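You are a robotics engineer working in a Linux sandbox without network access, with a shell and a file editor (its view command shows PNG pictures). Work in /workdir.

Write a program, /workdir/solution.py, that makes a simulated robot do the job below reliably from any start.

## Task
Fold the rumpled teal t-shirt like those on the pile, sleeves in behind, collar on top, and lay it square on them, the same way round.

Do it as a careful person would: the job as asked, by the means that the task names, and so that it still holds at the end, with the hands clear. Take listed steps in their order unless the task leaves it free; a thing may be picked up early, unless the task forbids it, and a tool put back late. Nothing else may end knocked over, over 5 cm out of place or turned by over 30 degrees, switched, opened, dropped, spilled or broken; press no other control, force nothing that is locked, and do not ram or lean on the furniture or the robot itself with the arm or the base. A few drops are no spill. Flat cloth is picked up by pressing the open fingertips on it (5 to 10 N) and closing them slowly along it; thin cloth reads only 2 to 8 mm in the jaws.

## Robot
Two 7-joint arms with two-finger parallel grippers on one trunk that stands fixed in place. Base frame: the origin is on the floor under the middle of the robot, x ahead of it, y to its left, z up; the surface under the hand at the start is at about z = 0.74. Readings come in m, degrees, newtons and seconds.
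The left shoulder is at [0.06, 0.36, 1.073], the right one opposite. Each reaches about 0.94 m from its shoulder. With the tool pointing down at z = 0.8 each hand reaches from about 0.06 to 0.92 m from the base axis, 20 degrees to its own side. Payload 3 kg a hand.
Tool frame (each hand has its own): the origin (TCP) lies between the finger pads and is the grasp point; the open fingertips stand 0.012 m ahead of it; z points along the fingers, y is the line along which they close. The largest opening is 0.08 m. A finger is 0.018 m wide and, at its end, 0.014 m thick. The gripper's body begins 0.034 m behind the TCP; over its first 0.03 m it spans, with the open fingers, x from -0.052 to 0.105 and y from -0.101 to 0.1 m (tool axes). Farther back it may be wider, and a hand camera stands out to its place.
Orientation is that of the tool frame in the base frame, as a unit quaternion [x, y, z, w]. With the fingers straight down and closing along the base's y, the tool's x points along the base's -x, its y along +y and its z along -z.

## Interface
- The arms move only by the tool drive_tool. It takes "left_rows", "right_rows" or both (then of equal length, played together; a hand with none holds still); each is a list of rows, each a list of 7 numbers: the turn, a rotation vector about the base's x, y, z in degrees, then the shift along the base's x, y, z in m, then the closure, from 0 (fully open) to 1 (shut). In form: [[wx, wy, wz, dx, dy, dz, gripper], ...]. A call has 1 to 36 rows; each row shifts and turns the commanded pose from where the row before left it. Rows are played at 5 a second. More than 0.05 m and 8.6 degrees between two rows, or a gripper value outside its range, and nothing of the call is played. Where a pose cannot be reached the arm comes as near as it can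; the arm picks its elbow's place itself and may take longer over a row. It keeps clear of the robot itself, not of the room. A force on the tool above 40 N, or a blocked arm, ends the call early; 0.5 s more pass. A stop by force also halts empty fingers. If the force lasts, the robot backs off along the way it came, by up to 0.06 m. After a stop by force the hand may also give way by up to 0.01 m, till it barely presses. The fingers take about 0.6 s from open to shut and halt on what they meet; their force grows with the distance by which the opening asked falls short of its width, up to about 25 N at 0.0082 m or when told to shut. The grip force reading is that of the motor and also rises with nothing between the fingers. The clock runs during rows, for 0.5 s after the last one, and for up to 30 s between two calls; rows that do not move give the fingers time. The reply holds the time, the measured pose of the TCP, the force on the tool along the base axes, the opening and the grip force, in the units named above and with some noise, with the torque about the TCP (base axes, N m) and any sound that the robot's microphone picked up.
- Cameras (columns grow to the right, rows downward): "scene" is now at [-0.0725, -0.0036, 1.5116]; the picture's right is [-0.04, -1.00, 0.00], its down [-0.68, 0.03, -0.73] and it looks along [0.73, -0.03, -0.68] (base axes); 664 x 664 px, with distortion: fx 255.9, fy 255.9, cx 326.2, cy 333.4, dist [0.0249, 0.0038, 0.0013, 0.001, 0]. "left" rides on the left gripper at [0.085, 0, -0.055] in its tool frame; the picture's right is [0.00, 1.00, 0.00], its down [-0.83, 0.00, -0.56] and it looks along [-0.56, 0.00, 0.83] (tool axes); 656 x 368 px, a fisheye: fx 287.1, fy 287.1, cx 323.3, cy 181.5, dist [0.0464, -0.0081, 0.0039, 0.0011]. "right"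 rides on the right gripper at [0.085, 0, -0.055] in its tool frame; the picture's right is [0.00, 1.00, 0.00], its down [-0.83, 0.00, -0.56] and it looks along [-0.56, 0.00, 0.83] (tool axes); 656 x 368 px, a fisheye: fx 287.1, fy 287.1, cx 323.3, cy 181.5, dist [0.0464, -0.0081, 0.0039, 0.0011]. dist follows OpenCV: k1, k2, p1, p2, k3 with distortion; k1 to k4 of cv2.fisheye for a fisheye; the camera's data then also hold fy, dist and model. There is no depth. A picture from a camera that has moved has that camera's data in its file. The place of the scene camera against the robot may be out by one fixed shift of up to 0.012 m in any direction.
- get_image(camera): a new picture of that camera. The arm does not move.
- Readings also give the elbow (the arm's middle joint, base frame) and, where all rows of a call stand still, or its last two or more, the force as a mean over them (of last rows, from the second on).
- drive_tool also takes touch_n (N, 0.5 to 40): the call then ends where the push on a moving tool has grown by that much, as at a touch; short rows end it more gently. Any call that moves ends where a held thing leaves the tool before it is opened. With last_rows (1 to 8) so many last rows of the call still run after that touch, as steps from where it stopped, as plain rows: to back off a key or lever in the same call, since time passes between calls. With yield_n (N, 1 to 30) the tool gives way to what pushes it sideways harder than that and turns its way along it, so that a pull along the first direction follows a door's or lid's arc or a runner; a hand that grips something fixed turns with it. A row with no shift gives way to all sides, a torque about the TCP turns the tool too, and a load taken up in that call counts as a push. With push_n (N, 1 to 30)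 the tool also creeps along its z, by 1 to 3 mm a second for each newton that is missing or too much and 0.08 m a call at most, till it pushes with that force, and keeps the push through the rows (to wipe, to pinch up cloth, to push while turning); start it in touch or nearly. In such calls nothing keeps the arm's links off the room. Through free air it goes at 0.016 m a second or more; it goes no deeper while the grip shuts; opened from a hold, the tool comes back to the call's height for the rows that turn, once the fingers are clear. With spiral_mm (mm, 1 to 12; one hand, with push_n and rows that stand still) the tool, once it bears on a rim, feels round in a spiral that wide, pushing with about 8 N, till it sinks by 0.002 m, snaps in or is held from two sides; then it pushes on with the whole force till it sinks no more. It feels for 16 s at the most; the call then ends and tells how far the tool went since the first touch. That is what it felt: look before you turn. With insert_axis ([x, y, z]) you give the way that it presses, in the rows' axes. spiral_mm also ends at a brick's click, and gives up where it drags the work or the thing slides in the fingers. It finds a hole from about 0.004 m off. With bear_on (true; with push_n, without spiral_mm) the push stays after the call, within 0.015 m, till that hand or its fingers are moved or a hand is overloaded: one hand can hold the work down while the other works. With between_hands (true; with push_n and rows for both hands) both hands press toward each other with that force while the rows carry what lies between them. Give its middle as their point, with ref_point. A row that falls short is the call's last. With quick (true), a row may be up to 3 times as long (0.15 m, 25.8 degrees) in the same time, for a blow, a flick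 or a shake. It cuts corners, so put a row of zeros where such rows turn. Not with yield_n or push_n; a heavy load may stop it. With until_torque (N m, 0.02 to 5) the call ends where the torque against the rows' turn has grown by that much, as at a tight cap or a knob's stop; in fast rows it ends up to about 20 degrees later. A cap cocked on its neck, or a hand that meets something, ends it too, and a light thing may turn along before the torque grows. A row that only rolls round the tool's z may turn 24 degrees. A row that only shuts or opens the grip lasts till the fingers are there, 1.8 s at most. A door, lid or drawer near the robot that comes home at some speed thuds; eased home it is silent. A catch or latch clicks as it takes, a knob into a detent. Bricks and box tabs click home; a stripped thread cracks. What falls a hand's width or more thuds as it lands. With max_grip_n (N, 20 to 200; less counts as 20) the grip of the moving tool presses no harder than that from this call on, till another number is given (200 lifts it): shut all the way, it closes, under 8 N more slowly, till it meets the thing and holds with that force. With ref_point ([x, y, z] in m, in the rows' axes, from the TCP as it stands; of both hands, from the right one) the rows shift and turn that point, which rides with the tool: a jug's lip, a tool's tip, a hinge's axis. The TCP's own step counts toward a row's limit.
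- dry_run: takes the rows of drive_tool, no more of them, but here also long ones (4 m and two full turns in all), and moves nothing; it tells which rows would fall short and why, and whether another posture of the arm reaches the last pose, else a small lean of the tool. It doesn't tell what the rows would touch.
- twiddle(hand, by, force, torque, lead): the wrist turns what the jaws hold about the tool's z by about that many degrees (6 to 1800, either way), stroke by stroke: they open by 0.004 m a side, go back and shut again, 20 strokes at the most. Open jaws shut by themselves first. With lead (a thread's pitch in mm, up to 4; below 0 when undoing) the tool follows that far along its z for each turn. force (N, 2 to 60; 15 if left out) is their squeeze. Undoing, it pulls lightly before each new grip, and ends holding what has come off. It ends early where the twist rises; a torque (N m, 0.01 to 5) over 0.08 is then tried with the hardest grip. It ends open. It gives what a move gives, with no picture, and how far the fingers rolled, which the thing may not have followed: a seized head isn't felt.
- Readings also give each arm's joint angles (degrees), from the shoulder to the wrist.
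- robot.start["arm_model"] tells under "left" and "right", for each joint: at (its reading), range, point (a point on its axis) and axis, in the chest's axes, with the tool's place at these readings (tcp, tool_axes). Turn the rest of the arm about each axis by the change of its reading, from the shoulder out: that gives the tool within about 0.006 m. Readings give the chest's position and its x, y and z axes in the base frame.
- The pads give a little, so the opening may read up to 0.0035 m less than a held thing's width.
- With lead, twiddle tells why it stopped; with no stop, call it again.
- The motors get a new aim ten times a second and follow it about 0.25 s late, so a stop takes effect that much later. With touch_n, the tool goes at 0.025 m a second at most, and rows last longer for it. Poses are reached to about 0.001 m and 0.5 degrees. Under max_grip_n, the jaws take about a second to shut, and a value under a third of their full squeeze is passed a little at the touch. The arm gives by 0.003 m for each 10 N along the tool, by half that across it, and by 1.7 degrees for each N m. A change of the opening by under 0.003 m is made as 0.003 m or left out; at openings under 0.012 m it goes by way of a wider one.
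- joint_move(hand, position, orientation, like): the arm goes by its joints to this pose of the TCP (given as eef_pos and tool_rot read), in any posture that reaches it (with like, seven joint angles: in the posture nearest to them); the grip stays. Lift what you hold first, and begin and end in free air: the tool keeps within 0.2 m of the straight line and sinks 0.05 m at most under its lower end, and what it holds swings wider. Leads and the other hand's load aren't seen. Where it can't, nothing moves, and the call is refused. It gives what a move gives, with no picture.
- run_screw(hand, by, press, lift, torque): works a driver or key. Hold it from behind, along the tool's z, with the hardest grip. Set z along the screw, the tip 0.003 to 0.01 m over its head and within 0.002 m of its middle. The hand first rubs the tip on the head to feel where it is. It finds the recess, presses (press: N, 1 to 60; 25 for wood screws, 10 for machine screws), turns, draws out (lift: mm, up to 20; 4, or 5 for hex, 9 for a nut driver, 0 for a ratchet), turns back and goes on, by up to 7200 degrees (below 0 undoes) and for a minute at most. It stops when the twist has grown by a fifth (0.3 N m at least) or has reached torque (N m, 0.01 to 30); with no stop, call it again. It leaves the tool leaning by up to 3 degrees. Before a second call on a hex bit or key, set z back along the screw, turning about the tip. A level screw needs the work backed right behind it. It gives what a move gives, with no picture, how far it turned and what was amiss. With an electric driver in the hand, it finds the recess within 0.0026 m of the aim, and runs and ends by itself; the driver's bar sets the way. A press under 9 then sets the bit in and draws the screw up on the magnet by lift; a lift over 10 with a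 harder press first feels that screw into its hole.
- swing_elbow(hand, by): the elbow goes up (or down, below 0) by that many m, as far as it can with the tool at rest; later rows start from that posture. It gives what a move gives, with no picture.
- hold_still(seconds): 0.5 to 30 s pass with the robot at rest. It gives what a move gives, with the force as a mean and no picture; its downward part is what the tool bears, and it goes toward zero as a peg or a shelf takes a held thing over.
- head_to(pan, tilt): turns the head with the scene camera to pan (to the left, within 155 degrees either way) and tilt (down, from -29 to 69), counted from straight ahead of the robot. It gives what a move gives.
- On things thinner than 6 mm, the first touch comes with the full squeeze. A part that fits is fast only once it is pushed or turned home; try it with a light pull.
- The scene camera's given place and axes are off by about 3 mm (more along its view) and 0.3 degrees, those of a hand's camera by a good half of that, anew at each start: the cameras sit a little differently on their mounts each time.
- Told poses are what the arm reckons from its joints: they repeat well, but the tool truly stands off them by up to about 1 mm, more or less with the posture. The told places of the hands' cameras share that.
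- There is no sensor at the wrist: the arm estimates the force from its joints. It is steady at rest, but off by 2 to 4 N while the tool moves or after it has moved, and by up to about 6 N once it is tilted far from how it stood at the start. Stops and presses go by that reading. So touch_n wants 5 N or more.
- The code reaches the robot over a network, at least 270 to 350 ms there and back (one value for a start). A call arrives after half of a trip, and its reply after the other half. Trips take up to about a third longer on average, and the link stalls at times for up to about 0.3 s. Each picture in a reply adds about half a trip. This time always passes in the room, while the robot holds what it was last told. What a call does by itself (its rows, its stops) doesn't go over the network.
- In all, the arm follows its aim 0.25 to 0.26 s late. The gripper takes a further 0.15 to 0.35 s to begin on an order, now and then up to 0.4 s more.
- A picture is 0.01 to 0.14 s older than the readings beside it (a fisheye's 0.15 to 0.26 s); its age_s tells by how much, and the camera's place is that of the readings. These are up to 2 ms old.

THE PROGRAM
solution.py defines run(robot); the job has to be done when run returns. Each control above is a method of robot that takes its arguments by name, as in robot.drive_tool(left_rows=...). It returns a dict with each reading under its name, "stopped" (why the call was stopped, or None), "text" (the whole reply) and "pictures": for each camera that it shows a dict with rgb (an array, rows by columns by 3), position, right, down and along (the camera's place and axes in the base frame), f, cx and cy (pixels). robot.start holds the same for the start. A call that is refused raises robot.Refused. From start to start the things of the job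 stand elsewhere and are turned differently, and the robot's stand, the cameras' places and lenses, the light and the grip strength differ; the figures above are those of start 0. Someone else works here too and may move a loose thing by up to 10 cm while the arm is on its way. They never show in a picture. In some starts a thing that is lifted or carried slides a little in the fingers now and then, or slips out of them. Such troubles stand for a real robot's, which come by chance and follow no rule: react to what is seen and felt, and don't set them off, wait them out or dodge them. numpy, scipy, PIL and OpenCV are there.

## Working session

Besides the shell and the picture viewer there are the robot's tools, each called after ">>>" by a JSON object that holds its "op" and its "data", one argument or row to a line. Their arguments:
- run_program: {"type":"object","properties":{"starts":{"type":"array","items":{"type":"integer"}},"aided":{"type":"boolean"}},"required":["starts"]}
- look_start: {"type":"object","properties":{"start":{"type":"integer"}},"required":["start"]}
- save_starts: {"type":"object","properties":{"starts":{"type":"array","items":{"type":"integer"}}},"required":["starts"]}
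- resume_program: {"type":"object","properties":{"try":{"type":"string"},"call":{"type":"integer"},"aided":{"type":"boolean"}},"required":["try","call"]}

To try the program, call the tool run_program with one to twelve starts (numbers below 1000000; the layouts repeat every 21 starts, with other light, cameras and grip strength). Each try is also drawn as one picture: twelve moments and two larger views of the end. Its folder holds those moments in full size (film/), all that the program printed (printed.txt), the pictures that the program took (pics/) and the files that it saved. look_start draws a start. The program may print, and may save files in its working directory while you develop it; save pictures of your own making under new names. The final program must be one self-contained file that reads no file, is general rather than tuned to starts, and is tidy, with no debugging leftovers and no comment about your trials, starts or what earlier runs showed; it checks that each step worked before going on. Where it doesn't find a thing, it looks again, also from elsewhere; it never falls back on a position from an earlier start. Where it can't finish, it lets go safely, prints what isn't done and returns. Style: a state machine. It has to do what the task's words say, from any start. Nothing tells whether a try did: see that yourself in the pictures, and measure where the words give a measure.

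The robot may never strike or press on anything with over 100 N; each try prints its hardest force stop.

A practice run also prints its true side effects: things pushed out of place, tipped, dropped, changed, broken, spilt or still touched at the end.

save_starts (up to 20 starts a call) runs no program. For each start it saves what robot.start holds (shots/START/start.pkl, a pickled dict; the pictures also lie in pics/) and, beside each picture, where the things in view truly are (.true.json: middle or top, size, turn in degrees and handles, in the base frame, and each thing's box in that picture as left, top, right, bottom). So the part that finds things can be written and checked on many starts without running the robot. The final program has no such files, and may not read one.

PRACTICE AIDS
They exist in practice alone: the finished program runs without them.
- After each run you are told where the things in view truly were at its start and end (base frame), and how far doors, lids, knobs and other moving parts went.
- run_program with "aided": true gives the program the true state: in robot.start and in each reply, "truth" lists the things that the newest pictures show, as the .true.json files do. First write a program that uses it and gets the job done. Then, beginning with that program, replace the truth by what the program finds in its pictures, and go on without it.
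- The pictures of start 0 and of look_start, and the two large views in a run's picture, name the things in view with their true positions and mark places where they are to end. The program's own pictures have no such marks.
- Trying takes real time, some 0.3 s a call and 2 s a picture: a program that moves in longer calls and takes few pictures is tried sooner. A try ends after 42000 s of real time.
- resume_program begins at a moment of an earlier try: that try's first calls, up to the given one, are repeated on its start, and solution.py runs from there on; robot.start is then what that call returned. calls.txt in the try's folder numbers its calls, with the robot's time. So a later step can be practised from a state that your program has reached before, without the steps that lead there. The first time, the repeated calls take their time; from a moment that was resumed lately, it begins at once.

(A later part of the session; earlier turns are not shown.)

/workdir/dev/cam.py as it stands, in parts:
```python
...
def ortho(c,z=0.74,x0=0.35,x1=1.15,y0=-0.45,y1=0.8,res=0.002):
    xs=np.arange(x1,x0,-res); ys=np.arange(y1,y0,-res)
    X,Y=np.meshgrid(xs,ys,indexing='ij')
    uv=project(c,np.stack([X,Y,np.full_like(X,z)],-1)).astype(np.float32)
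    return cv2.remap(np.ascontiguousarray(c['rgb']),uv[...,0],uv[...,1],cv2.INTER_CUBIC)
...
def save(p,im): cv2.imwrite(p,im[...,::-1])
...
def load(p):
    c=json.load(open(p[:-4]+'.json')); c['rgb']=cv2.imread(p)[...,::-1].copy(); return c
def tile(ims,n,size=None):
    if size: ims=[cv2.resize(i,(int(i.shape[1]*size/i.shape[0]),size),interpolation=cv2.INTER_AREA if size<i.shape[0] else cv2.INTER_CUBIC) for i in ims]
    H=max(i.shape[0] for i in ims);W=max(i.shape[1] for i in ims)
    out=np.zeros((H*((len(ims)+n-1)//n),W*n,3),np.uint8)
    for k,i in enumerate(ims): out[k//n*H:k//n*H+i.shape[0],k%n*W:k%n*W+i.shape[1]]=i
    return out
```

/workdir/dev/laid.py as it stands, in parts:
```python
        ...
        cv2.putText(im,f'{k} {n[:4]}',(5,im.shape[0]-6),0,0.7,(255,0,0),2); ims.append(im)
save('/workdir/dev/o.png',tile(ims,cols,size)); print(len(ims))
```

```bash
cd /workdir/runs; for k in 11 12 13 15 16 18 19 21 22; do python3 - <<E
import json,glob
fs=sorted(glob.glob('027_start$k/p[0-9]*return_pile_left.json'))
c=json.load(open(fs[-1]))
for o in c['truth']:
    if 'lies_open' in o: print($k,{k:v for k,v in o.items() if k not in ('own_corners','corners','box','name','neck')})
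    elif $k==11: print(o)
E
done; grep -n -B8 -A6 "interrupted" 027_start16/log.txt | head -60; grep -n -B6 -A3 "interrupted" 027_start21/log.txt | head -40
```

```text
11 {'centre': [0.77, 0.433, 0.797], 'top_z': 0.823, 'lies_open': 0.26}
{'name': 'folded school t-shirt', 'centre': [0.79, 0.434, 0.771], 'size': [0.189, 0.229, 0.021], 'yaw': -88.0, 'tilt': 0, 'foot_top_z': [0.761, 0.782]}
{'name': 'folded school t-shirt', 'centre': [0.792, 0.441, 0.75], 'size': [0.189, 0.229, 0.021], 'yaw': -89.0, 'tilt': 0, 'foot_top_z': [0.738, 0.762]}
12 {'centre': [0.728, 0.546, 0.796], 'top_z': 0.822, 'lies_open': 0.28}
13 {'centre': [0.758, 0.447, 0.797], 'top_z': 0.824, 'lies_open': 0.27}
15 {'centre': [0.737, 0.429, 0.796], 'top_z': 0.825, 'lies_open': 0.26}
16 {'centre': [0.796, 0.495, 0.796], 'top_z': 0.82, 'lies_open': 0.26}
18 {'centre': [0.725, 0.538, 0.797], 'top_z': 0.823, 'lies_open': 0.26}
19 {'centre': [0.734, 0.53, 0.796], 'top_z': 0.818, 'lies_open': 0.26}
21 {'centre': [0.779, 0.485, 0.796], 'top_z': 0.819, 'lies_open': 0.27}
22 {'centre': [0.737, 0.531, 0.796], 'top_z': 0.819, 'lies_open': 0.27}
14-stage loose area 0.03422 print False
15-sides ()
16-state take_tip
17-   c9 t=17.4 r=83 l[0.552,0.333,1.0] F[0,0,1] w80.0 r[0.775,0.001,0.79] F[1,2,-1] w49.9 q [-13,-2,49,-46] [1,-34,54,-86] ey 0.36   
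18-   c10 t=20.1 r=224 l[0.552,0.333,1.0] F[0,0,1] w80.0 r[0.774,0.001,0.756] F[0,0,2] w49.9 q [-13,-2,49,-46] [0,-34,53,-86] ey 0.36  TOUCH 
19-   c11 t=22.1 r=298 l[0.552,0.333,1.0] F[0,0,1] w80.0 r[0.775,0.001,0.756] F[0,1,5] w3.9 q [-13,-2,49,-46] [1,-34,53,-86] ey 0.36   
20-state trail
21-   c12 t=23.7 r=359 l[0.552,0.333,1.0] F[-2,0,0] w80.0 r[0.774,0.0,0.844] F[1,1,0] w3.9 q [-13,-2,49,-46] [2,-33,56,-88] ey 0.36   
22:interrupted row 4 steps farther than a row can; nothing moved
23-state recover
24-   c13 t=26.5 r=434 l[0.552,0.333,1.0] F[-1,0,0] w80.0 r[0.774,0.001,0.903] F[0,3,0] w29.9 q [-13,-2,49,-46] [2,-33,60,-90] ey 0.36   
25-state inspect
26-   c14 t=29.4 r=441 l[0.551,0.212,1.0] F[-2,-3,1] w80.0 r[0.476,-0.14,1.044] F[1,4,0] w79.6 q [-6,0,50,-33] [7,-24,64,-81] ey 0.34   
27:interrupted the left hand fell short by 0.223 m
28-state recover
29-state inspect
30-   c15 t=31.9 r=446 l[0.682,0.062,1.099] F[0,0,1] w80.0 r[0.476,-0.14,1.044] F[0,4,-1] w79.6 q [-5,6,88,23] [7,-24,64,-81] ey 0.25   
31:interrupted the right hand fell short by 0.218 m
32-state recover
33-state inspect
34-   c16 t=35.0 r=455 l[0.682,0.061,1.099] F[0,0,2] w80.0 r[0.552,-0.34,1.0] F[-2,2,0] w79.6 q [-5,6,88,23] [-10,-1,50,-47] ey 0.26   
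35-   c17 pic p017_loose_left (0.26)
36-state choose
37-stage loose area 0.03738 print False
38-sides ()
39-state take_tip
40-   c19 t=40.5 r=470 l[0.553,0.333,0.999] F[0,0,1] w80.0 r[0.783,-0.023,0.789] F[-2,0,-3] w49.7 q [-11,-1,49,-46] [-2,-32,51,-87] ey 0.36   
41-   c20 t=43.2 r=527 l[0.553,0.333,0.999] F[0,1,1] w80.0 r[0.783,-0.023,0.755] F[0,0,3] w49.7 q [-11,-1,49,-46] [-2,-32,50,-87] ey 0.36  TOUCH 
42-   c21 t=45.2 r=592 l[0.552,0.333,0.999] F[0,0,1] w80.0 r[0.783,-0.023,0.755] F[-2,4,4] w4.6 q [-11,-1,49,-46] [-2,-32,50,-87] ey 0.36   
43-state trail
44-   c22 t=46.8 r=640 l[0.552,0.333,0.999] F[-1,0,0] w80.0 r[0.783,-0.024,0.844] F[-1,3,-1] w4.6 q [-11,-1,49,-46] [-1,-32,54,-89] ey 0.36   
45:interrupted row 4 steps farther than a row can; nothing moved
46-state recover
47-   c23 t=49.7 r=708 l[0.552,0.333,0.999] F[-1,1,0] w80.0 r[0.783,-0.024,0.903] F[0,3,0] w29.7 q [-11,-1,49,-46] [0,-31,57,-92] ey 0.36   
48-state inspect
49-   c24 t=52.6 r=714 l[0.552,0.213,0.999] F[0,0,1] w80.0 r[0.485,-0.164,1.043] F[0,3,1] w79.6 q [-3,0,50,-33] [3,-26,63,-83] ey 0.34   
50:interrupted the left hand fell short by 0.224 m
51-state recover
52-state inspect
53-   c25 t=55.1 r=720 l[0.682,0.06,1.1] F[-1,1,1] w80.0 r[0.485,-0.164,1.044] F[0,2,-1] w79.6 q [-2,4,88,24] [4,-26,63,-83] ey 0.26   
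54:interrupted the right hand fell short by 0.194 m
55-state recover
56-state inspect
57-   c26 t=58.2 r=726 l[0.682,0.06,1.1] F[-1,1,1] w80.0 r[0.552,-0.34,1.0] F[0,-1,2] w79.6 q [-2,4,88,24] [-11,-1,50,-47] ey 0.26   
58-   c27 pic p027_loose_left (0.27)
59-state choose
60-stage loose area 0.03958 print False
16-state take_tip
17-   c9 t=16.8 r=81 l[0.554,0.333,1.0] F[0,-1,0] w79.9 r[0.78,-0.014,0.79] F[2,0,1] w50.2 q [-14,-1,49,-46] [3,-36,55,-85] ey 0.36   
18-   c10 t=19.5 r=224 l[0.554,0.333,1.0] F[0,-1,0] w79.9 r[0.78,-0.014,0.755] F[0,2,3] w50.2 q [-14,-1,49,-46] [2,-36,54,-84] ey 0.36  TOUCH 
19-   c11 t=21.5 r=308 l[0.554,0.333,1.0] F[0,-1,0] w79.9 r[0.78,-0.013,0.755] F[0,1,5] w3.3 q [-14,-1,49,-46] [2,-36,54,-84] ey 0.36   
20-state trail
21-   c12 t=23.1 r=361 l[0.554,0.332,1.0] F[0,-1,0] w79.9 r[0.779,-0.014,0.843] F[2,0,2] w3.3 q [-14,-1,49,-46] [3,-35,57,-86] ey 0.36   
22:interrupted row 4 steps farther than a row can; nothing moved
23-state recover
24-   c13 t=25.7 r=432 l[0.554,0.333,1.0] F[0,-1,0] w79.9 r[0.78,-0.014,0.904] F[2,0,1] w30.4 q [-14,-1,49,-46] [4,-34,61,-89] ey 0.36   
25-state inspect
26-   c14 t=28.6 r=439 l[0.554,0.213,1.0] F[-1,0,0] w79.9 r[0.483,-0.155,1.043] F[-1,1,0] w79.9 q [-6,0,50,-33] [8,-24,63,-81] ey 0.34   
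27:interrupted the left hand fell short by 0.224 m
28-state recover
29-state inspect
30-   c15 t=31.1 r=444 l[0.684,0.06,1.1] F[-2,0,-1] w79.9 r[0.483,-0.155,1.044] F[0,1,1] w79.9 q [-5,6,88,23] [8,-24,63,-81] ey 0.25   
31:interrupted the right hand fell short by 0.203 m
32-state recover
33-state inspect
34-   c16 t=34.2 r=452 l[0.684,0.06,1.1] F[-2,-1,0] w79.9 r[0.554,-0.34,1.0] F[-2,2,0] w79.9 q [-5,6,88,23] [-7,0,50,-48] ey 0.25   
```

```bash
cd /workdir/dev; cat src/b_vision.py; cat build.sh vary.py
```

```text
# ---------------------------------------------------------------- seeing

CELL = 0.002
GRID_CORNER = np.array([1.15, 0.80])
GRID = GRID_CORNER - CELL * np.moveaxis(np.indices((400, 650)), 0, -1)


def to_cells(points):
    return (GRID_CORNER - np.asarray(points)) / CELL


def project(picture, points):
    """Pixels at which points of the base frame show in a picture."""
    rays = points - np.asarray(picture['position'])
    x, y, z = (rays @ np.asarray(picture[axis]) for axis in ('right', 'down', 'along'))
    k = picture['dist']
    if picture['model'] == 'fisheye':
        r = np.hypot(x, y) + 1e-12
        a = np.arctan2(r, z)
        scale = a * (1 + a**2 * (k[0] + a**2 * (k[1] + a**2 * (k[2] + a**2 * k[3])))) / r
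        u, v = x * scale, y * scale
    else:
        x, y = x / np.maximum(z, 1e-3), y / np.maximum(z, 1e-3)
        r2 = x * x + y * y
        scale = 1 + r2 * (k[0] + r2 * (k[1] + r2 * k[4]))
        u = x * scale + 2 * k[2] * x * y + k[3] * (r2 + 2 * x * x)
        v = y * scale + k[2] * (r2 + 2 * y * y) + 2 * k[3] * x * y
    return np.stack([picture['cx'] + picture['f'] * u, picture['cy'] + picture['fy'] * v], -1)


class TopView:
    """A picture redrawn as seen from above, true to scale at height z."""

    def __init__(self, picture, z):
        self.z, self.eye = z, np.asarray(picture['position'])
        pixels = project(picture, np.dstack([GRID, np.full(GRID.shape[:2], z)])).astype(np.float32)
        rgb = cv2.remap(np.ascontiguousarray(picture['rgb']), pixels, None, cv2.INTER_LINEAR)
        self.rgb = cv2.GaussianBlur(rgb, (0, 0), 0.8).astype(np.float32)
        r, g, b = np.moveaxis(self.rgb, -1, 0)
        self.teal = (r < 0.7 * np.minimum(g, b) - 4) & (b > 0.7 * g) & (g > 0.7 * b)
        self.orange = (r > 1.2 * g + 10) & (r > 1.4 * b)

    def shadow(self, corners, top):
        """The cells that an upright box with this footprint hides."""
        lid = self.eye[:2] + (corners - self.eye[:2]) * (self.eye[2] - self.z) / (self.eye[2] - top)
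        cells = np.round(to_cells(np.vstack([corners, lid]))[:, ::-1]).astype(np.int32)
        return cv2.fillConvexPoly(np.zeros(self.teal.shape, np.uint8), cv2.convexHull(cells), 1) > 0

    def print_near(self, guess, radius):
        """The middle of the orange print that lies nearest to a guess, or None."""
        labels, count = ndimage.label(ndimage.binary_dilation(self.orange, iterations=4))
        marks = [GRID[(labels == i + 1) & self.orange] for i in range(count)]
        middles = [mark.mean(0) for mark in marks if 2e-4 < len(mark) * CELL**2 < 3e-3]
        return min((m for m in middles if length(m - guess) < radius), key=lambda m: length(m - guess), default=None)

    def cloths(self, allowed=True):
        """The teal patches of some size, the largest first."""
        labels, _ = ndimage.label(ndimage.binary_opening(self.teal & allowed))
        sizes = np.bincount(labels.ravel())[1:] * CELL**2
        return [Shape(ndimage.binary_fill_holes(labels == i + 1), self)
                for i in np.argsort(-sizes) if sizes[i] > 0.008]


class Shape:
    """The silhouette of a piece of cloth on the table."""

    def __init__(self, mask, view):
        self.mask, self.view = mask, view
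        self.points = GRID[mask]
        self.centre = self.points.mean(0)
        self.area = len(self.points) * CELL**2
        contour = max(cv2.findContours(mask.astype(np.uint8), cv2.RETR_EXTERNAL, cv2.CHAIN_APPROX_NONE)[0], key=len)
        self.outline = GRID[contour[:, 0, 1], contour[:, 0, 0]]
        inside, outside = (cv2.distanceTransform(m.astype(np.uint8), cv2.DIST_L2, 5) for m in (mask, ~mask))
        self.depths = CELL * np.where(mask, inside - 0.5, 0.5 - outside)
        self.shows_print = (mask & view.orange).sum() * CELL**2 > 1e-4

    def depth(self, points, order=1):
        """How far points lie inside the outline; negative outside."""
        return ndimage.map_coordinates(self.depths, np.moveaxis(to_cells(points), -1, 0), order=order, mode='nearest')

    def around(self, point, radius):
        return self.points[np.linalg.norm(self.points - point, axis=1) < radius]

    def farthest_from(self, point):
        return self.outline[np.argmax(np.linalg.norm(self.outline - point, axis=1))]

    def corner(self, guess, outward, radius=0.03):
        """The point of the outline near a guess that stands out most in a direction."""
        gaps = np.linalg.norm(self.outline - guess, axis=1)
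        near = self.outline[gaps < max(radius, gaps.min() + CELL)]
        height = near @ outward
        return near[height > height.max() - CELL].mean(0)

    def inward(self, tip):
        return towards(tip, self.around(tip, 0.04).mean(0))


class Frame:
    """Where a flat shirt lies: its neck, the way down to its hem and the way out to one side."""

    def __init__(self, origin, down, out):
        self.origin, self.down, self.out = origin, down, out

    def to_table(self, points):
        return self.origin + np.asarray(points) @ np.array([self.out, self.down])

    def to_shirt(self, points):
        return (points - self.origin) @ np.array([self.out, self.down]).T


class Pattern:
    """A stretch of the flat shirt's outline, to be found in a silhouette."""

    def __init__(self, corners):
        whole = np.vstack([HALF_SHIRT, HALF_SHIRT[::-1] * [-1, 1]]).astype(np.float32)
        probes = []
        for a, b in zip(corners, corners[1:]):
            across = 0.008 * left_of(towards(a, b))
            for p in np.linspace(a, b, round(length(b - a) / 0.012), endpoint=False):
                probes += [p - across, p, p + across]
        self.probes = np.array(probes)
        self.depths = np.array([cv2.pointPolygonTest(whole, tuple(p), True) for p in self.probes])

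    def misfits(self, shape, poses, mirror, order=1):
        """Mean miss in m for each pose: where the cuff's top lies, and the bearing of the hem."""
        down = unit(poses[:, 2])[:, None]
        local = self.probes - CUFF_TOP
        points = poses[:, None, :2] + local[:, :1] * mirror * left_of(down) + local[:, 1:] * down
        return np.minimum(np.abs(shape.depth(points, order) - self.depths), 0.015).mean(1)

    def settle(self, shape, pose, mirror):
        steps = np.moveaxis(np.indices((3, 3, 3)), 0, -1).reshape(-1, 3) - 1
        for size in [4] * 4 + [2] * 4 + [1] * 4 + [0.5] * 3:
            poses = pose + steps * size * np.array([0.001, 0.001, 0.5])
            misfits = self.misfits(shape, poses, mirror)
            pose = poses[np.argmin(misfits)]
        down = unit(pose[2])
        out = mirror * left_of(down)
        return misfits.min(), Frame(pose[:2] - CUFF_TOP[0] * out - CUFF_TOP[1] * down, down, out)

    def search(self, shape):
        """The best (misfit, frame) of each handedness at several places, the best first."""
        tips = shape.outline[::4]
        turns = np.arange(0, 360, 6)
        poses = np.column_stack([np.repeat(tips, len(turns), 0), np.tile(turns, len(tips))])
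        found = []
        for mirror in (1, -1):
            misfits = self.misfits(shape, poses, mirror, order=0)
            for _ in range(6):
                best = poses[np.argmin(misfits)]
                found.append(self.settle(shape, best, mirror))
                misfits[np.linalg.norm(poses[:, :2] - best[:2], axis=1) < 0.05] = np.inf
        return sorted(found, key=lambda fit: fit[0])

    def refit(self, shape, frame):
        pose = np.append(frame.to_table(CUFF_TOP), bearing(frame.down))
        return self.settle(shape, pose, np.sign(frame.out @ left_of(frame.down)))


SLEEVE = Pattern([SHOULDER, CUFF_TOP, CUFF_LOW, ARMPIT, ARMPIT + [0, 0.07]])
WHOLE_SIDE = Pattern([NECK * [-1, 1], *HALF_SHIRT])


class Side:
    """The top of a sleeve's cuff and the hem's corner below it; whole if none of the seam is tucked under."""

    def __init__(self, frame, cuff, hem):
        self.frame, self.cuff, self.hem = frame, cuff, hem
        self.whole = length(hem - frame.to_table(ARMPIT)) > SEAM_LENGTH - 0.012


def end_of_seam(shape, frame):
    """Follows the outline down from an armpit to the hem's corner; None where there is none."""
    armpit = frame.to_table(ARMPIT)
    start = np.argmin(np.linalg.norm(shape.outline - armpit, axis=1))
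    seams = [np.roll(shape.outline, -start, 0)[::way] for way in (1, -1)]
    seam = min(seams, key=lambda s: length(s[30] - (armpit + 0.06 * frame.down)))
    reach = np.linalg.norm(seam - armpit, axis=1)
    seam = seam[:min(200, np.argmax(np.append(reach, 1) > SEAM_LENGTH + 0.045))]
    first = np.argmax(reach > SEAM_LENGTH - 0.1)
    if not 0 < first < len(seam):
        return None
    down = towards(armpit, seam[first])
    out = left_of(down) * np.sign(left_of(down) @ frame.out)
    last = first + np.argmax(seam[first:] @ (down + out))
    bulge = np.abs((seam[:last] - armpit) @ left_of(towards(armpit, seam[last]))).max()
    return seam[last] if first < last < len(seam) - 5 and bulge < 0.03 and down @ frame.down > 0.8 else None


def find_sides(shape):
    """The sides of the shirt that show in its silhouette from the cuff to the hem."""
    seams = [(frame, end_of_seam(shape, frame)) for misfit, frame in SLEEVE.search(shape) if misfit < 0.0045]
    return [Side(frame, shape.corner(frame.to_table(CUFF_TOP), frame.out, 0.015), hem)
            for frame, hem in seams if hem is not None]


def side_of_triangle(shape):
    """The side of a shirt that lies doubled along its diagonal: from the apex to the nearer end."""
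    end = shape.farthest_from(shape.centre)
    ends = [end, shape.farthest_from(end)]
    apex = shape.outline[np.argmax(np.abs((shape.outline - end) @ left_of(towards(*ends))))]
    hem = min(ends, key=lambda point: length(point - apex))
    if shape.area < 0.07 or abs(length(hem - apex) - length(HEM - CUFF_TOP)) > 0.04:
        return []
    mirror = np.sign((apex - shape.centre) @ left_of(hem - apex))
    down = unit(bearing(hem - apex) + mirror * (bearing(HEM - CUFF_TOP) - 90))
    out = mirror * left_of(down)
    return [Side(Frame(apex - CUFF_TOP[0] * out - CUFF_TOP[1] * down, down, out), apex, hem)]


def edge_line(along, across, low, high, sign):
    """Straight line (slope, offset) through one long edge between low and high, and its waviness."""
    stations = np.arange(low, high, 0.01)
    edge = np.array([sign * (np.max(sign * across[np.abs(along - s) < 0.005], initial=-1) + CELL / 2)
                     for s in stations])
    line = np.polyfit(stations, edge, 1)
    return line, np.abs(edge - np.polyval(line, stations)).max()


class Oblong:
    """A folded shirt as a rectangle; axis points from its foot to its head."""

    def __init__(self, shape, axis):
        for _ in range(3):
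            along, across = ((shape.points - shape.centre) @ v for v in (axis, left_of(axis)))
            low, high = min(along.min() + 0.025, -0.01), max(along.max() - 0.035, 0.01)
            (left, wavy_l), (right, wavy_r) = (edge_line(along, across, low, high, sign) for sign in (1, -1))
            self.axis = axis
            axis = unit(bearing(axis) + np.degrees(np.arctan((left[0] + right[0]) / 2)))
        self.across = left_of(self.axis)
        self.widths = np.polyval(left - right, [low, high])
        self.width, self.wavy = self.widths.mean(), max(wavy_l, wavy_r)
        self.flare = np.degrees(np.arctan((left[0] - right[0]) / 2))
        middle = (left[1] + right[1]) / 2
        half = max(0.35 * self.width, 0.01)
        foot, _ = edge_line(across, along, middle - half, middle + half, -1)
        start = np.polyval(foot, middle)
        self.skew = np.degrees(np.arctan(foot[0]))
        self.length = along.max() + CELL / 2 - start
        self.foot = shape.centre + middle * self.across + start * self.axis
        self.centre = self.foot + self.axis * self.length / 2
        self.notch = along.max() - along[np.abs(across - middle) < 0.01].max(initial=-1)
        self.fill = shape.area / (self.width * self.length)

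    def put(self, centre, axis):
        self.centre, self.axis, self.across = centre, axis, left_of(axis)
        self.foot = centre - axis * self.length / 2

    def corners(self, margin=0.0):
        a, b = (self.length / 2 + margin) * self.axis, (self.width / 2 + margin) * self.across
        return self.centre + np.array([a + b, a - b, -a - b, b - a])

    def local(self, points):
        """Points as (along, across) from the middle."""
        return (points - self.centre) @ np.array([self.axis, self.across]).T

    def overhang(self, points):
        """How far points lie beyond the edges; negative inside."""
        return (np.abs(self.local(points)) - np.array([self.length, self.widths.max()]) / 2).max(-1)


def edge_normals(shape):
    return unit(cv2.minAreaRect(shape.outline.astype(np.float32))[2] + 90 * np.arange(4))


def squared_up(shape, axis):
    """The oblong whose head is the side of a silhouette that faces along an axis."""
    return Oblong(shape, max(edge_normals(shape), key=lambda normal: normal @ axis))


def as_folded_shirt(shape):
    """The oblong whose head is the side of a silhouette that has the neck's notch."""
    return max((Oblong(shape, normal) for normal in edge_normals(shape)), key=lambda box: box.notch)


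def find_stack(cloths):
    """The silhouette that is a neatly folded shirt with its print up, or None."""
    for cloth in cloths:
        if cloth.shows_print and cloth.area > 0.02:
            box = as_folded_shirt(cloth)
            if box.wavy < 0.012 and box.fill > 0.88:
                return cloth
    return None


def print_height(pictures, guess):
    """The height at which two pictures from different places show a print at the same spot."""
    levels = (TABLE_Z, TABLE_Z + 0.06)
    spots = [[TopView(picture, z).print_near(guess, 0.12) for picture in pictures] for z in levels]
    if any(spot is None for pair in spots for spot in pair):
        return None
    low, high = (first - second for first, second in spots)
    return levels[0] + (levels[1] - levels[0]) * (low @ (low - high)) / length(low - high)**2


def find_mat(view, shirt):
    """The near and the right edge of the even surface on which the shirt lies."""
    ring = (shirt.depths < -0.01) & (shirt.depths > -0.04)
    blue = view.rgb[..., 2] / np.median(view.rgb[ring][:, 2])
    blue[ndimage.binary_dilation(view.teal | shirt.mask, iterations=4)] = np.nan
    row, column = to_cells(shirt.centre).astype(int)
    edges = []
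    for band, start in ((blue[:, column - 90:column + 90], row), (blue[row - 40:row + 90].T, column)):
        profile = np.ma.median(np.ma.masked_invalid(band[start:]), axis=1).filled(1)
        drop = profile[4:] / np.maximum(profile[:-4], 0.01)
        first = np.argmax(drop < 0.8)
        if drop[first] >= 0.8:
            return None
        edges.append(start + first + np.argmin(drop[first:first + 4]) + 2)
    return GRID_CORNER - CELL * np.array(edges)


cd /workdir/dev; cat src/a_base.py src/b_vision.py src/c_arms.py src/d_job.py src/z_dev.py lanes.py vary.py > ../solution.py
def vary(k):
    V = dict(PACKET_LEAN=(0, 5)[k % 2], TEST={13: {'lay': np.array([-0.025, 0.0])}, 16: {'lay': np.array([0.01, 0.022])}, 17: {'clear': 1}, 20: {'strip': 1}}.get(k, {}))
    globals().update(V); log('lane', k, V)
```

```bash
cd /workdir/runs; ls 027_start18 | grep -v "^p[0-9]" ; ls 027_start18/film; ls 027_start18/pics | head -5; head -c 1500 027_start18/calls.txt; cat 027_start18/printed.txt; cat ../dev/replay.py | head -40
```

```text
calls.txt
film
film.png
log.txt
pics
printed.txt
solution.py
00_0s.png
01_18s.png
02_53s.png
03_71s.png
04_101s.png
05_124s.png
06_156s.png
07_179s.png
08_224s.png
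09_268s.png
10_335s.png
11_383s.png
000_left.json
000_left.png
000_right.json
000_right.png
000_scene.json
1 2.2 s drive_tool
2 2.6 s get_image
3 6.3 s drive_tool
4 6.6 s get_image
5 10.3 s drive_tool
6 10.6 s get_image
7 11.6 s dry_run
8 15.5 s drive_tool
9 18.2 s drive_tool
10 20.3 s drive_tool
11 21.7 s drive_tool
12 29.7 s drive_tool
13 30.0 s get_image
14 30.6 s dry_run
15 34.1 s drive_tool
16 36.2 s drive_tool
17 38.2 s drive_tool
18 39.8 s drive_tool
19 43.7 s drive_tool
20 46.9 s drive_tool
21 53.3 s drive_tool
22 57.0 s drive_tool
23 57.3 s get_image
24 58.3 s dry_run
25 62.3 s drive_tool
26 65.0 s drive_tool
27 67.0 s drive_tool
28 70.8 s drive_tool
29 73.9 s drive_tool
30 74.2 s get_image
31 75.1 s dry_run
32 79.9 s drive_tool
33 82.7 s drive_tool
34 84.7 s drive_tool
35 86.1 s drive_tool
36 95.2 s drive_tool
37 96.8 s drive_tool
38 97.2 s get_image
39 97.8 s dry_run
40 101.4 s drive_tool
41 103.5 s drive_tool
42 106.0 s drive_tool
43 107.4 s drive_tool
44 111.3 s drive_tool
45 114.2 s drive_tool
46 119.9 s drive_tool
47 123.6 s drive_tool
48 123.9 s get_image
49 125.0 s dry_run
50 130.0 s drive_tool
51 132.0 s drive_tool
52 134.1 s drive_tool
53 136.1 s drive_tool
54 137.5 s drive_tool
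55 142.0 s drive_tool
56 148.0 s drive_tool
57 148.3 s get_image
58 152.4 s drive_tool
59 155.9 s drive_tool
60 156.2 s get_image
61 157.3 s dry_run
62 161.1 s drive_tool
63 163.2 s drive_tool
64 165.3 s drive_tool
65 167.9 s drive_tool
66 169.2 s drive_tool
67 173.4 s drive_tool
68 178.6 s drive_tool
69 178.9 s get_image
70 183.2 s drive_tool
71 186.7 s drive_tool
72 187.0 s get_image
7The shirt lies folded on the pile.
"""replays a run's recorded pictures through its program, with the min-norm arm model"""
import sys,pickle,glob,os,re,numpy as np
from ik import *; from cam import load
np.set_printoptions(precision=2,suppress=True,linewidth=200)
run,k=sys.argv[1],int(sys.argv[2]); d=f'/workdir/runs/{run}_start{k}'; upto=int(sys.argv[3]); show=int(sys.argv[4]) if len(sys.argv)>4 else upto
LOGT=open(d+'/log.txt').read()
class Done(BaseException): pass
class F:
    class Refused(Exception): pass
    def __init__(s):
        s.start=pickle.load(open(f'/workdir/shots/{k}/start.pkl','rb')); s.st=dict(s.start); s.st['text']='time:'; s.n=0
        s.A={h:Arm(h) for h in('left','right')}; s.q={h:np.radians(s.st[h+'_joint angles']) for h in s.A}
    def get_image(s,camera):
        s.n+=1; return {'pictures':{camera:load(glob.glob(f'{d}/p{s.n:03d}_*.png')[0])}}
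    def drive_tool(s,**kw):
        s.n+=1; L=re.search(r'   c%d t=.*'%s.n,LOGT).group(0)
        P={h:np.array(eval(re.search(h[0]+r'(\[.*?\]) F',L).group(1))) for h in s.A}; W=dict(zip(s.A,re.findall(r' w([\d.]+)',L)))
        m=re.search(r'stopped in row (\d+)',L); n=len(kw.get('left_rows') or kw['right_rows']); n=int(m.group(1)) if m else n
        for h in s.A:
            p=np.array(s.st[h+'_eef_pos']); R=Rot.from_quat(s.st[h+'_tool_rot'])
            for i,r in enumerate(kw.get(h+'_rows',[])[:n]):
                for _ in range(2):
                    p=p+np.array(r[3:6])/2; R=Rot.from_rotvec(np.array(r[:3])/2,degrees=True)*R; s.q[h]=s.A[h].step(s.q[h],p,R.as_matrix())
                if s.n>=show and s.n==upto and i>n-4: print('     row',i+1,h,p,np.degrees(s.q[h]).round(),s.A[h].fk(s.q[h])[2][3])
            if 'TOUCH' in L or m: p=P[h]
            s.st[h+'_eef_pos']=p; s.st[h+'_tool_rot']=R.as_quat(); s.st[h+'_grip_width']=float(W[h])/1000
        if s.n>=show: print(s.n,*[x for h in s.A for x in(s.st[h+'_eef_pos'],np.degrees(s.q[h]).round().astype(int),s.A[h].fk(s.q[h])[2][3])],L[L.rfind(' w')+6:][:60])
        s.st['stopped']='changed by as much' if 'TOUCH' in L else 'blocked' if m else None; s.st['time']=float(re.search(r't=([\d.]+)',L).group(1))
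        if s.n>=upto: raise Done
        return dict(s.st)
os.chdir('/tmp/fk'); ns={}; exec(open(d+'/solution.py').read(),ns)
try: ns['run'](F())
except Done: pass
```

View /workdir/runs/027_start18/film.png

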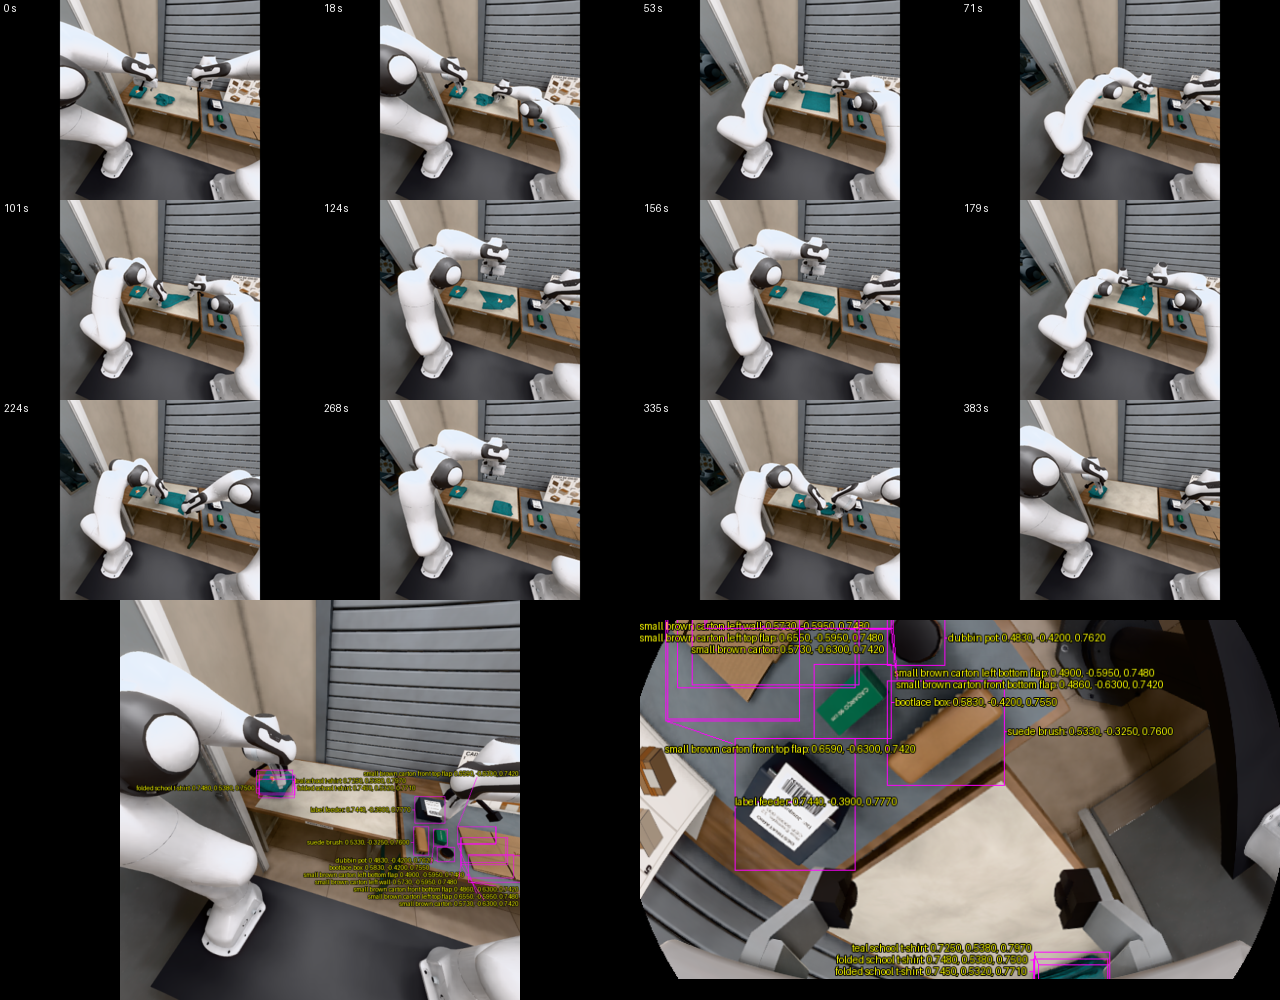

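```bash
cd /workdir/dev; cat > cmp.py <<'E'
import sys,glob
from cam import *
ims=[]
for k in sys.argv[2].split(','):
    fs=sorted(glob.glob(f'/workdir/runs/{sys.argv[1]}_start{k}/p[0-9]*.png'))
    a=[f for f in fs if 'survey_left' in f][-1]; t=[f for f in fs if 'turned_right' in f]; b=[f for f in fs if 'return_pile_left' in f][-1]
    for f,z in ((a,0.782),(t[0],0.76),(b,0.805)):
        c=load(f)
        if f==t[0]: P=[o for o in c['truth'] if 'lies_open' in o][0]
        else: P=max((o for o in c['truth'] if 'folded' in o['name']),key=lambda o:o['centre'][2])
        px,py=P['centre'][:2]
        im=np.ascontiguousarray(ortho(c,z,px-0.15,px+0.15,py-0.13,py+0.13,0.0008)); cv2.putText(im,k,(5,20),0,0.7,(255,0,0),2); ims.append(im)
save('/workdir/dev/o.png',tile(ims,6,300))
E
python3 cmp.py 027 11,12,15,18,19,21,22,13
```

```text
(no output)
```

View /workdir/dev/o.png

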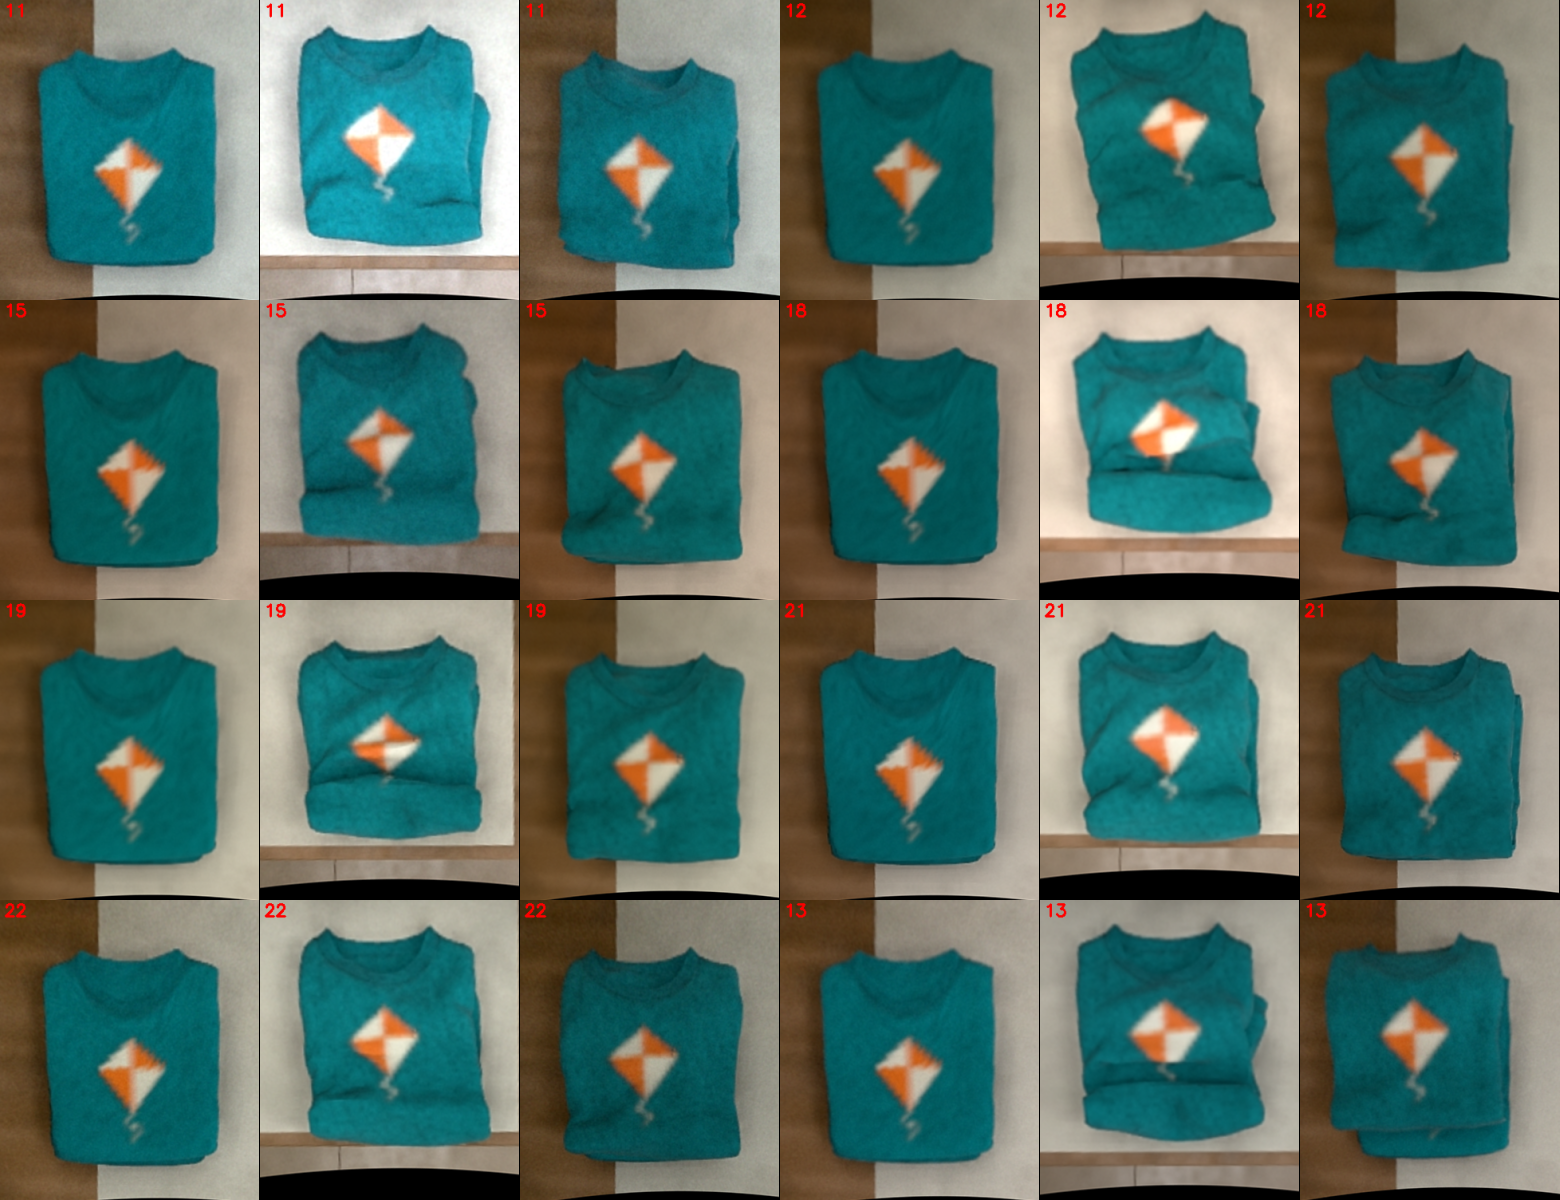

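```bash
cd /workdir/runs; for k in 11 12 13 14 15 16 17 18 19 21 22; do echo "== $k"; grep -E "^(lay |mark|height|FORCED|carry)" 027_start$k/log.txt | sed -E 's/carry ([0-9]+) .* foot/carry \1 foot/' | cut -c1-150; grep -E "^pile" 027_start$k/log.txt | sed -n 3p | cut -c1-120;  done
```

```text
== 11
carry 0 foot [0.592,-0.15]
mark [-0.006,0.015]
mark [-0.005,0.015]
carry 0 foot [0.585,0.148]
height 0.808
lay overhang 0.007629 error [-0.013,-0.004] ext [-0.119,-0.093] [0.106,0.094]
pile [0.697,0.152] 1.778 [0.175,0.185] 0.2227 print [0.677,0.155] 0.7863
== 12
carry 0 foot [0.542,-0.09]
mark [0.006,-0.001]
mark [0.006,-0.001]
carry 0 foot [0.543,0.206]
height 0.8066
lay overhang 0.009583 error [-0.014,0.005] ext [-0.119,-0.088] [0.108,0.102]
pile [0.66,0.211] 2.411 [0.175,0.185] 0.222 print [0.64,0.214] 0.7843
== 13
carry 0 foot [0.544,-0.15]
mark [-0.002,0.006]
mark [-0.003,0.006]
carry 0 foot [0.574,0.147]
height 0.8156
lay overhang 0.004524 error [0.017,-0.004] ext [-0.112,-0.098] [0.117,0.096]
carry 0 foot [0.562,0.15]
height 0.8138
lay overhang 0.01187 error [0.013,0.007] ext [-0.112,-0.087] [0.12,0.105]
pile [0.659,0.152] 2.461 [0.175,0.186] 0.2247 print [0.639,0.155] 0.7771
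== 14
carry 0 foot [0.544,-0.15]
mark [-0.005,0.002]
mark [-0.004,0.002]
carry 0 foot [0.548,0.143]
height 0.8101
lay overhang 0.00846 error [-0.018,-0.003] ext [-0.119,-0.095] [0.098,0.099]
carry 0 foot [0.56,0.145]
height 0.8073
lay overhang 0.02694 error [0.011,0.003] ext [-0.11,-0.092] [0.138,0.112]
carry 0 foot [0.553,0.143]
height 0.8067
lay overhang 0.02286 error [0.001,0.0] ext [-0.11,-0.096] [0.134,0.11]
pile [0.658,0.148] 2.359 [0.177,0.185] 0.222 print [0.638,0.151] 0.7821
== 15
carry 0 foot [0.54,-0.15]
mark [-0.006,0.01]
mark [-0.006,0.01]
carry 0 foot [0.549,0.145]
height 0.8066
lay overhang 0.001363 error [-0.008,-0.001] ext [-0.111,-0.094] [0.105,0.094]
pile [0.66,0.149] 2.218 [0.175,0.185] 0.2231 print [0.64,0.152] 0.7829
== 16
carry 0 foot [0.592,-0.142]
mark [-0.001,0.001]
mark [-0.001,0.002]
carry 0 foot [0.576,0.133]
height 0.8212
lay overhang 0.01874 error [-0.02,-0.024] ext [-0.124,-0.112] [0.097,0.082]
carry 0 foot [0.59,0.149]
height 0.8211
lay overhang 0.01771 error [0.001,-0.015] ext [-0.111,-0.111] [0.117,0.086]
carry 0 foot [0.589,0.16]
height 0.8166
lay overhang 0.01462 error [-0.006,0.003] ext [-0.111,-0.103] [0.116,0.108]
pile [0.694,0.158] 1.84 [0.175,0.187] 0.2239 print [0.674,0.162] 0.7803
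== 17
carry 0 foot [0.544,-0.15]
mark [-0.007,0.007]
mark [-0.007,0.006]
carry 0 foot [0.556,0.145]
height 0.8141
lay overhang 0.01011 error [-0.012,-0.002] ext [-0.122,-0.1] [0.102,0.095]
FORCED clear
pile [0.659,0.149] 2.025 [0.174,0.188] 0.2244 print [0.639,0.152] 0.7851
== 18
carry 0 foot [0.544,-0.096]
mark [-0.002,0.008]
mark [-0.002,0.008]
carry 0 foot [0.554,0.198]
height 0.8185
lay overhang 0.00648 error [-0.011,0.0] ext [-0.118,-0.086] [0.101,0.1]
pile [0.66,0.202] 2.116 [0.175,0.186] 0.2234 print [0.64,0.205] 0.7816
== 19
carry 0 foot [0.544,-0.096]
mark [-0.006,0.009]
mark [-0.005,0.009]
carry 0 foot [0.555,0.198]
height 0.8147
lay overhang 0.004778 error [-0.013,-0.005] ext [-0.112,-0.097] [0.102,0.089]
pile [0.656,0.202] 2.223 [0.175,0.185] 0.2217 print [0.636,0.206] 0.7849
== 21
carry 0 foot [0.594,-0.142]
mark [-0.002,0.006]
mark [-0.002,0.006]
carry 0 foot [0.586,0.154]
height 0.8038
lay overhang 0.004533 error [-0.011,-0.001] ext [-0.111,-0.098] [0.103,0.095]
pile [0.693,0.158] 2.291 [0.176,0.186] 0.2235 print [0.673,0.161] 0.7833
== 22
carry 0 foot [0.54,-0.096]
mark [-0.005,0.01]
mark [-0.005,0.01]
carry 0 foot [0.549,0.199]
height 0.8097
lay overhang 0.002166 error [-0.006,-0.0] ext [-0.111,-0.094] [0.108,0.096]
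pile [0.662,0.202] 1.772 [0.177,0.187] 0.2251 print [0.642,0.206] 0.7808
```

```bash
cd /workdir/dev; python3 laid.py 027 13,14,16 4 420
```

```text
13 corners [[-0.089, -0.084], [0.11, -0.09], [0.124, 0.087], [-0.076, 0.094]] neck [0.121, -0.002] hem [[0.079, 0.016], [0.063, -0.048]] top 0.821
13 corners [[-0.074, -0.077], [0.118, -0.074], [0.116, 0.104], [-0.078, 0.099]] neck [0.12, 0.015] hem [[0.079, 0.029], [0.065, -0.022]] top 0.825
14 corners [[-0.107, -0.09], [0.078, -0.092], [0.08, 0.097], [-0.113, 0.082]] neck [0.09, -0.002] hem [[0.07, 0.034], [0.071, -0.026]] top 0.822
14 corners [[-0.067, -0.089], [0.114, -0.09], [0.106, 0.115], [-0.072, 0.082]] neck [0.127, 0.008] hem [[0.121, 0.044], [0.134, -0.03]] top 0.813
14 corners [[-0.067, -0.09], [0.14, -0.069], [0.098, 0.114], [-0.077, 0.079]] neck [0.121, 0.005] hem [[0.124, 0.033], [0.14, -0.015]] top 0.81
16 corners [[-0.123, -0.102], [0.072, -0.111], [0.072, 0.08], [-0.114, 0.06]] neck [0.087, -0.023] hem [[0.073, 0.015], [0.047, -0.066]] top 0.821
16 corners [[0.095, -0.11], [0.108, 0.086], [-0.078, 0.076], [-0.09, -0.083]] neck [0.114, -0.021] hem [[0.099, 0.012], [0.074, -0.029]] top 0.825
16 corners [[0.085, -0.105], [0.102, 0.103], [-0.072, 0.105], [-0.092, -0.061]] neck [0.108, -0.006] hem [[0.093, 0.032], [0.079, -0.007]] top 0.821
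8
```

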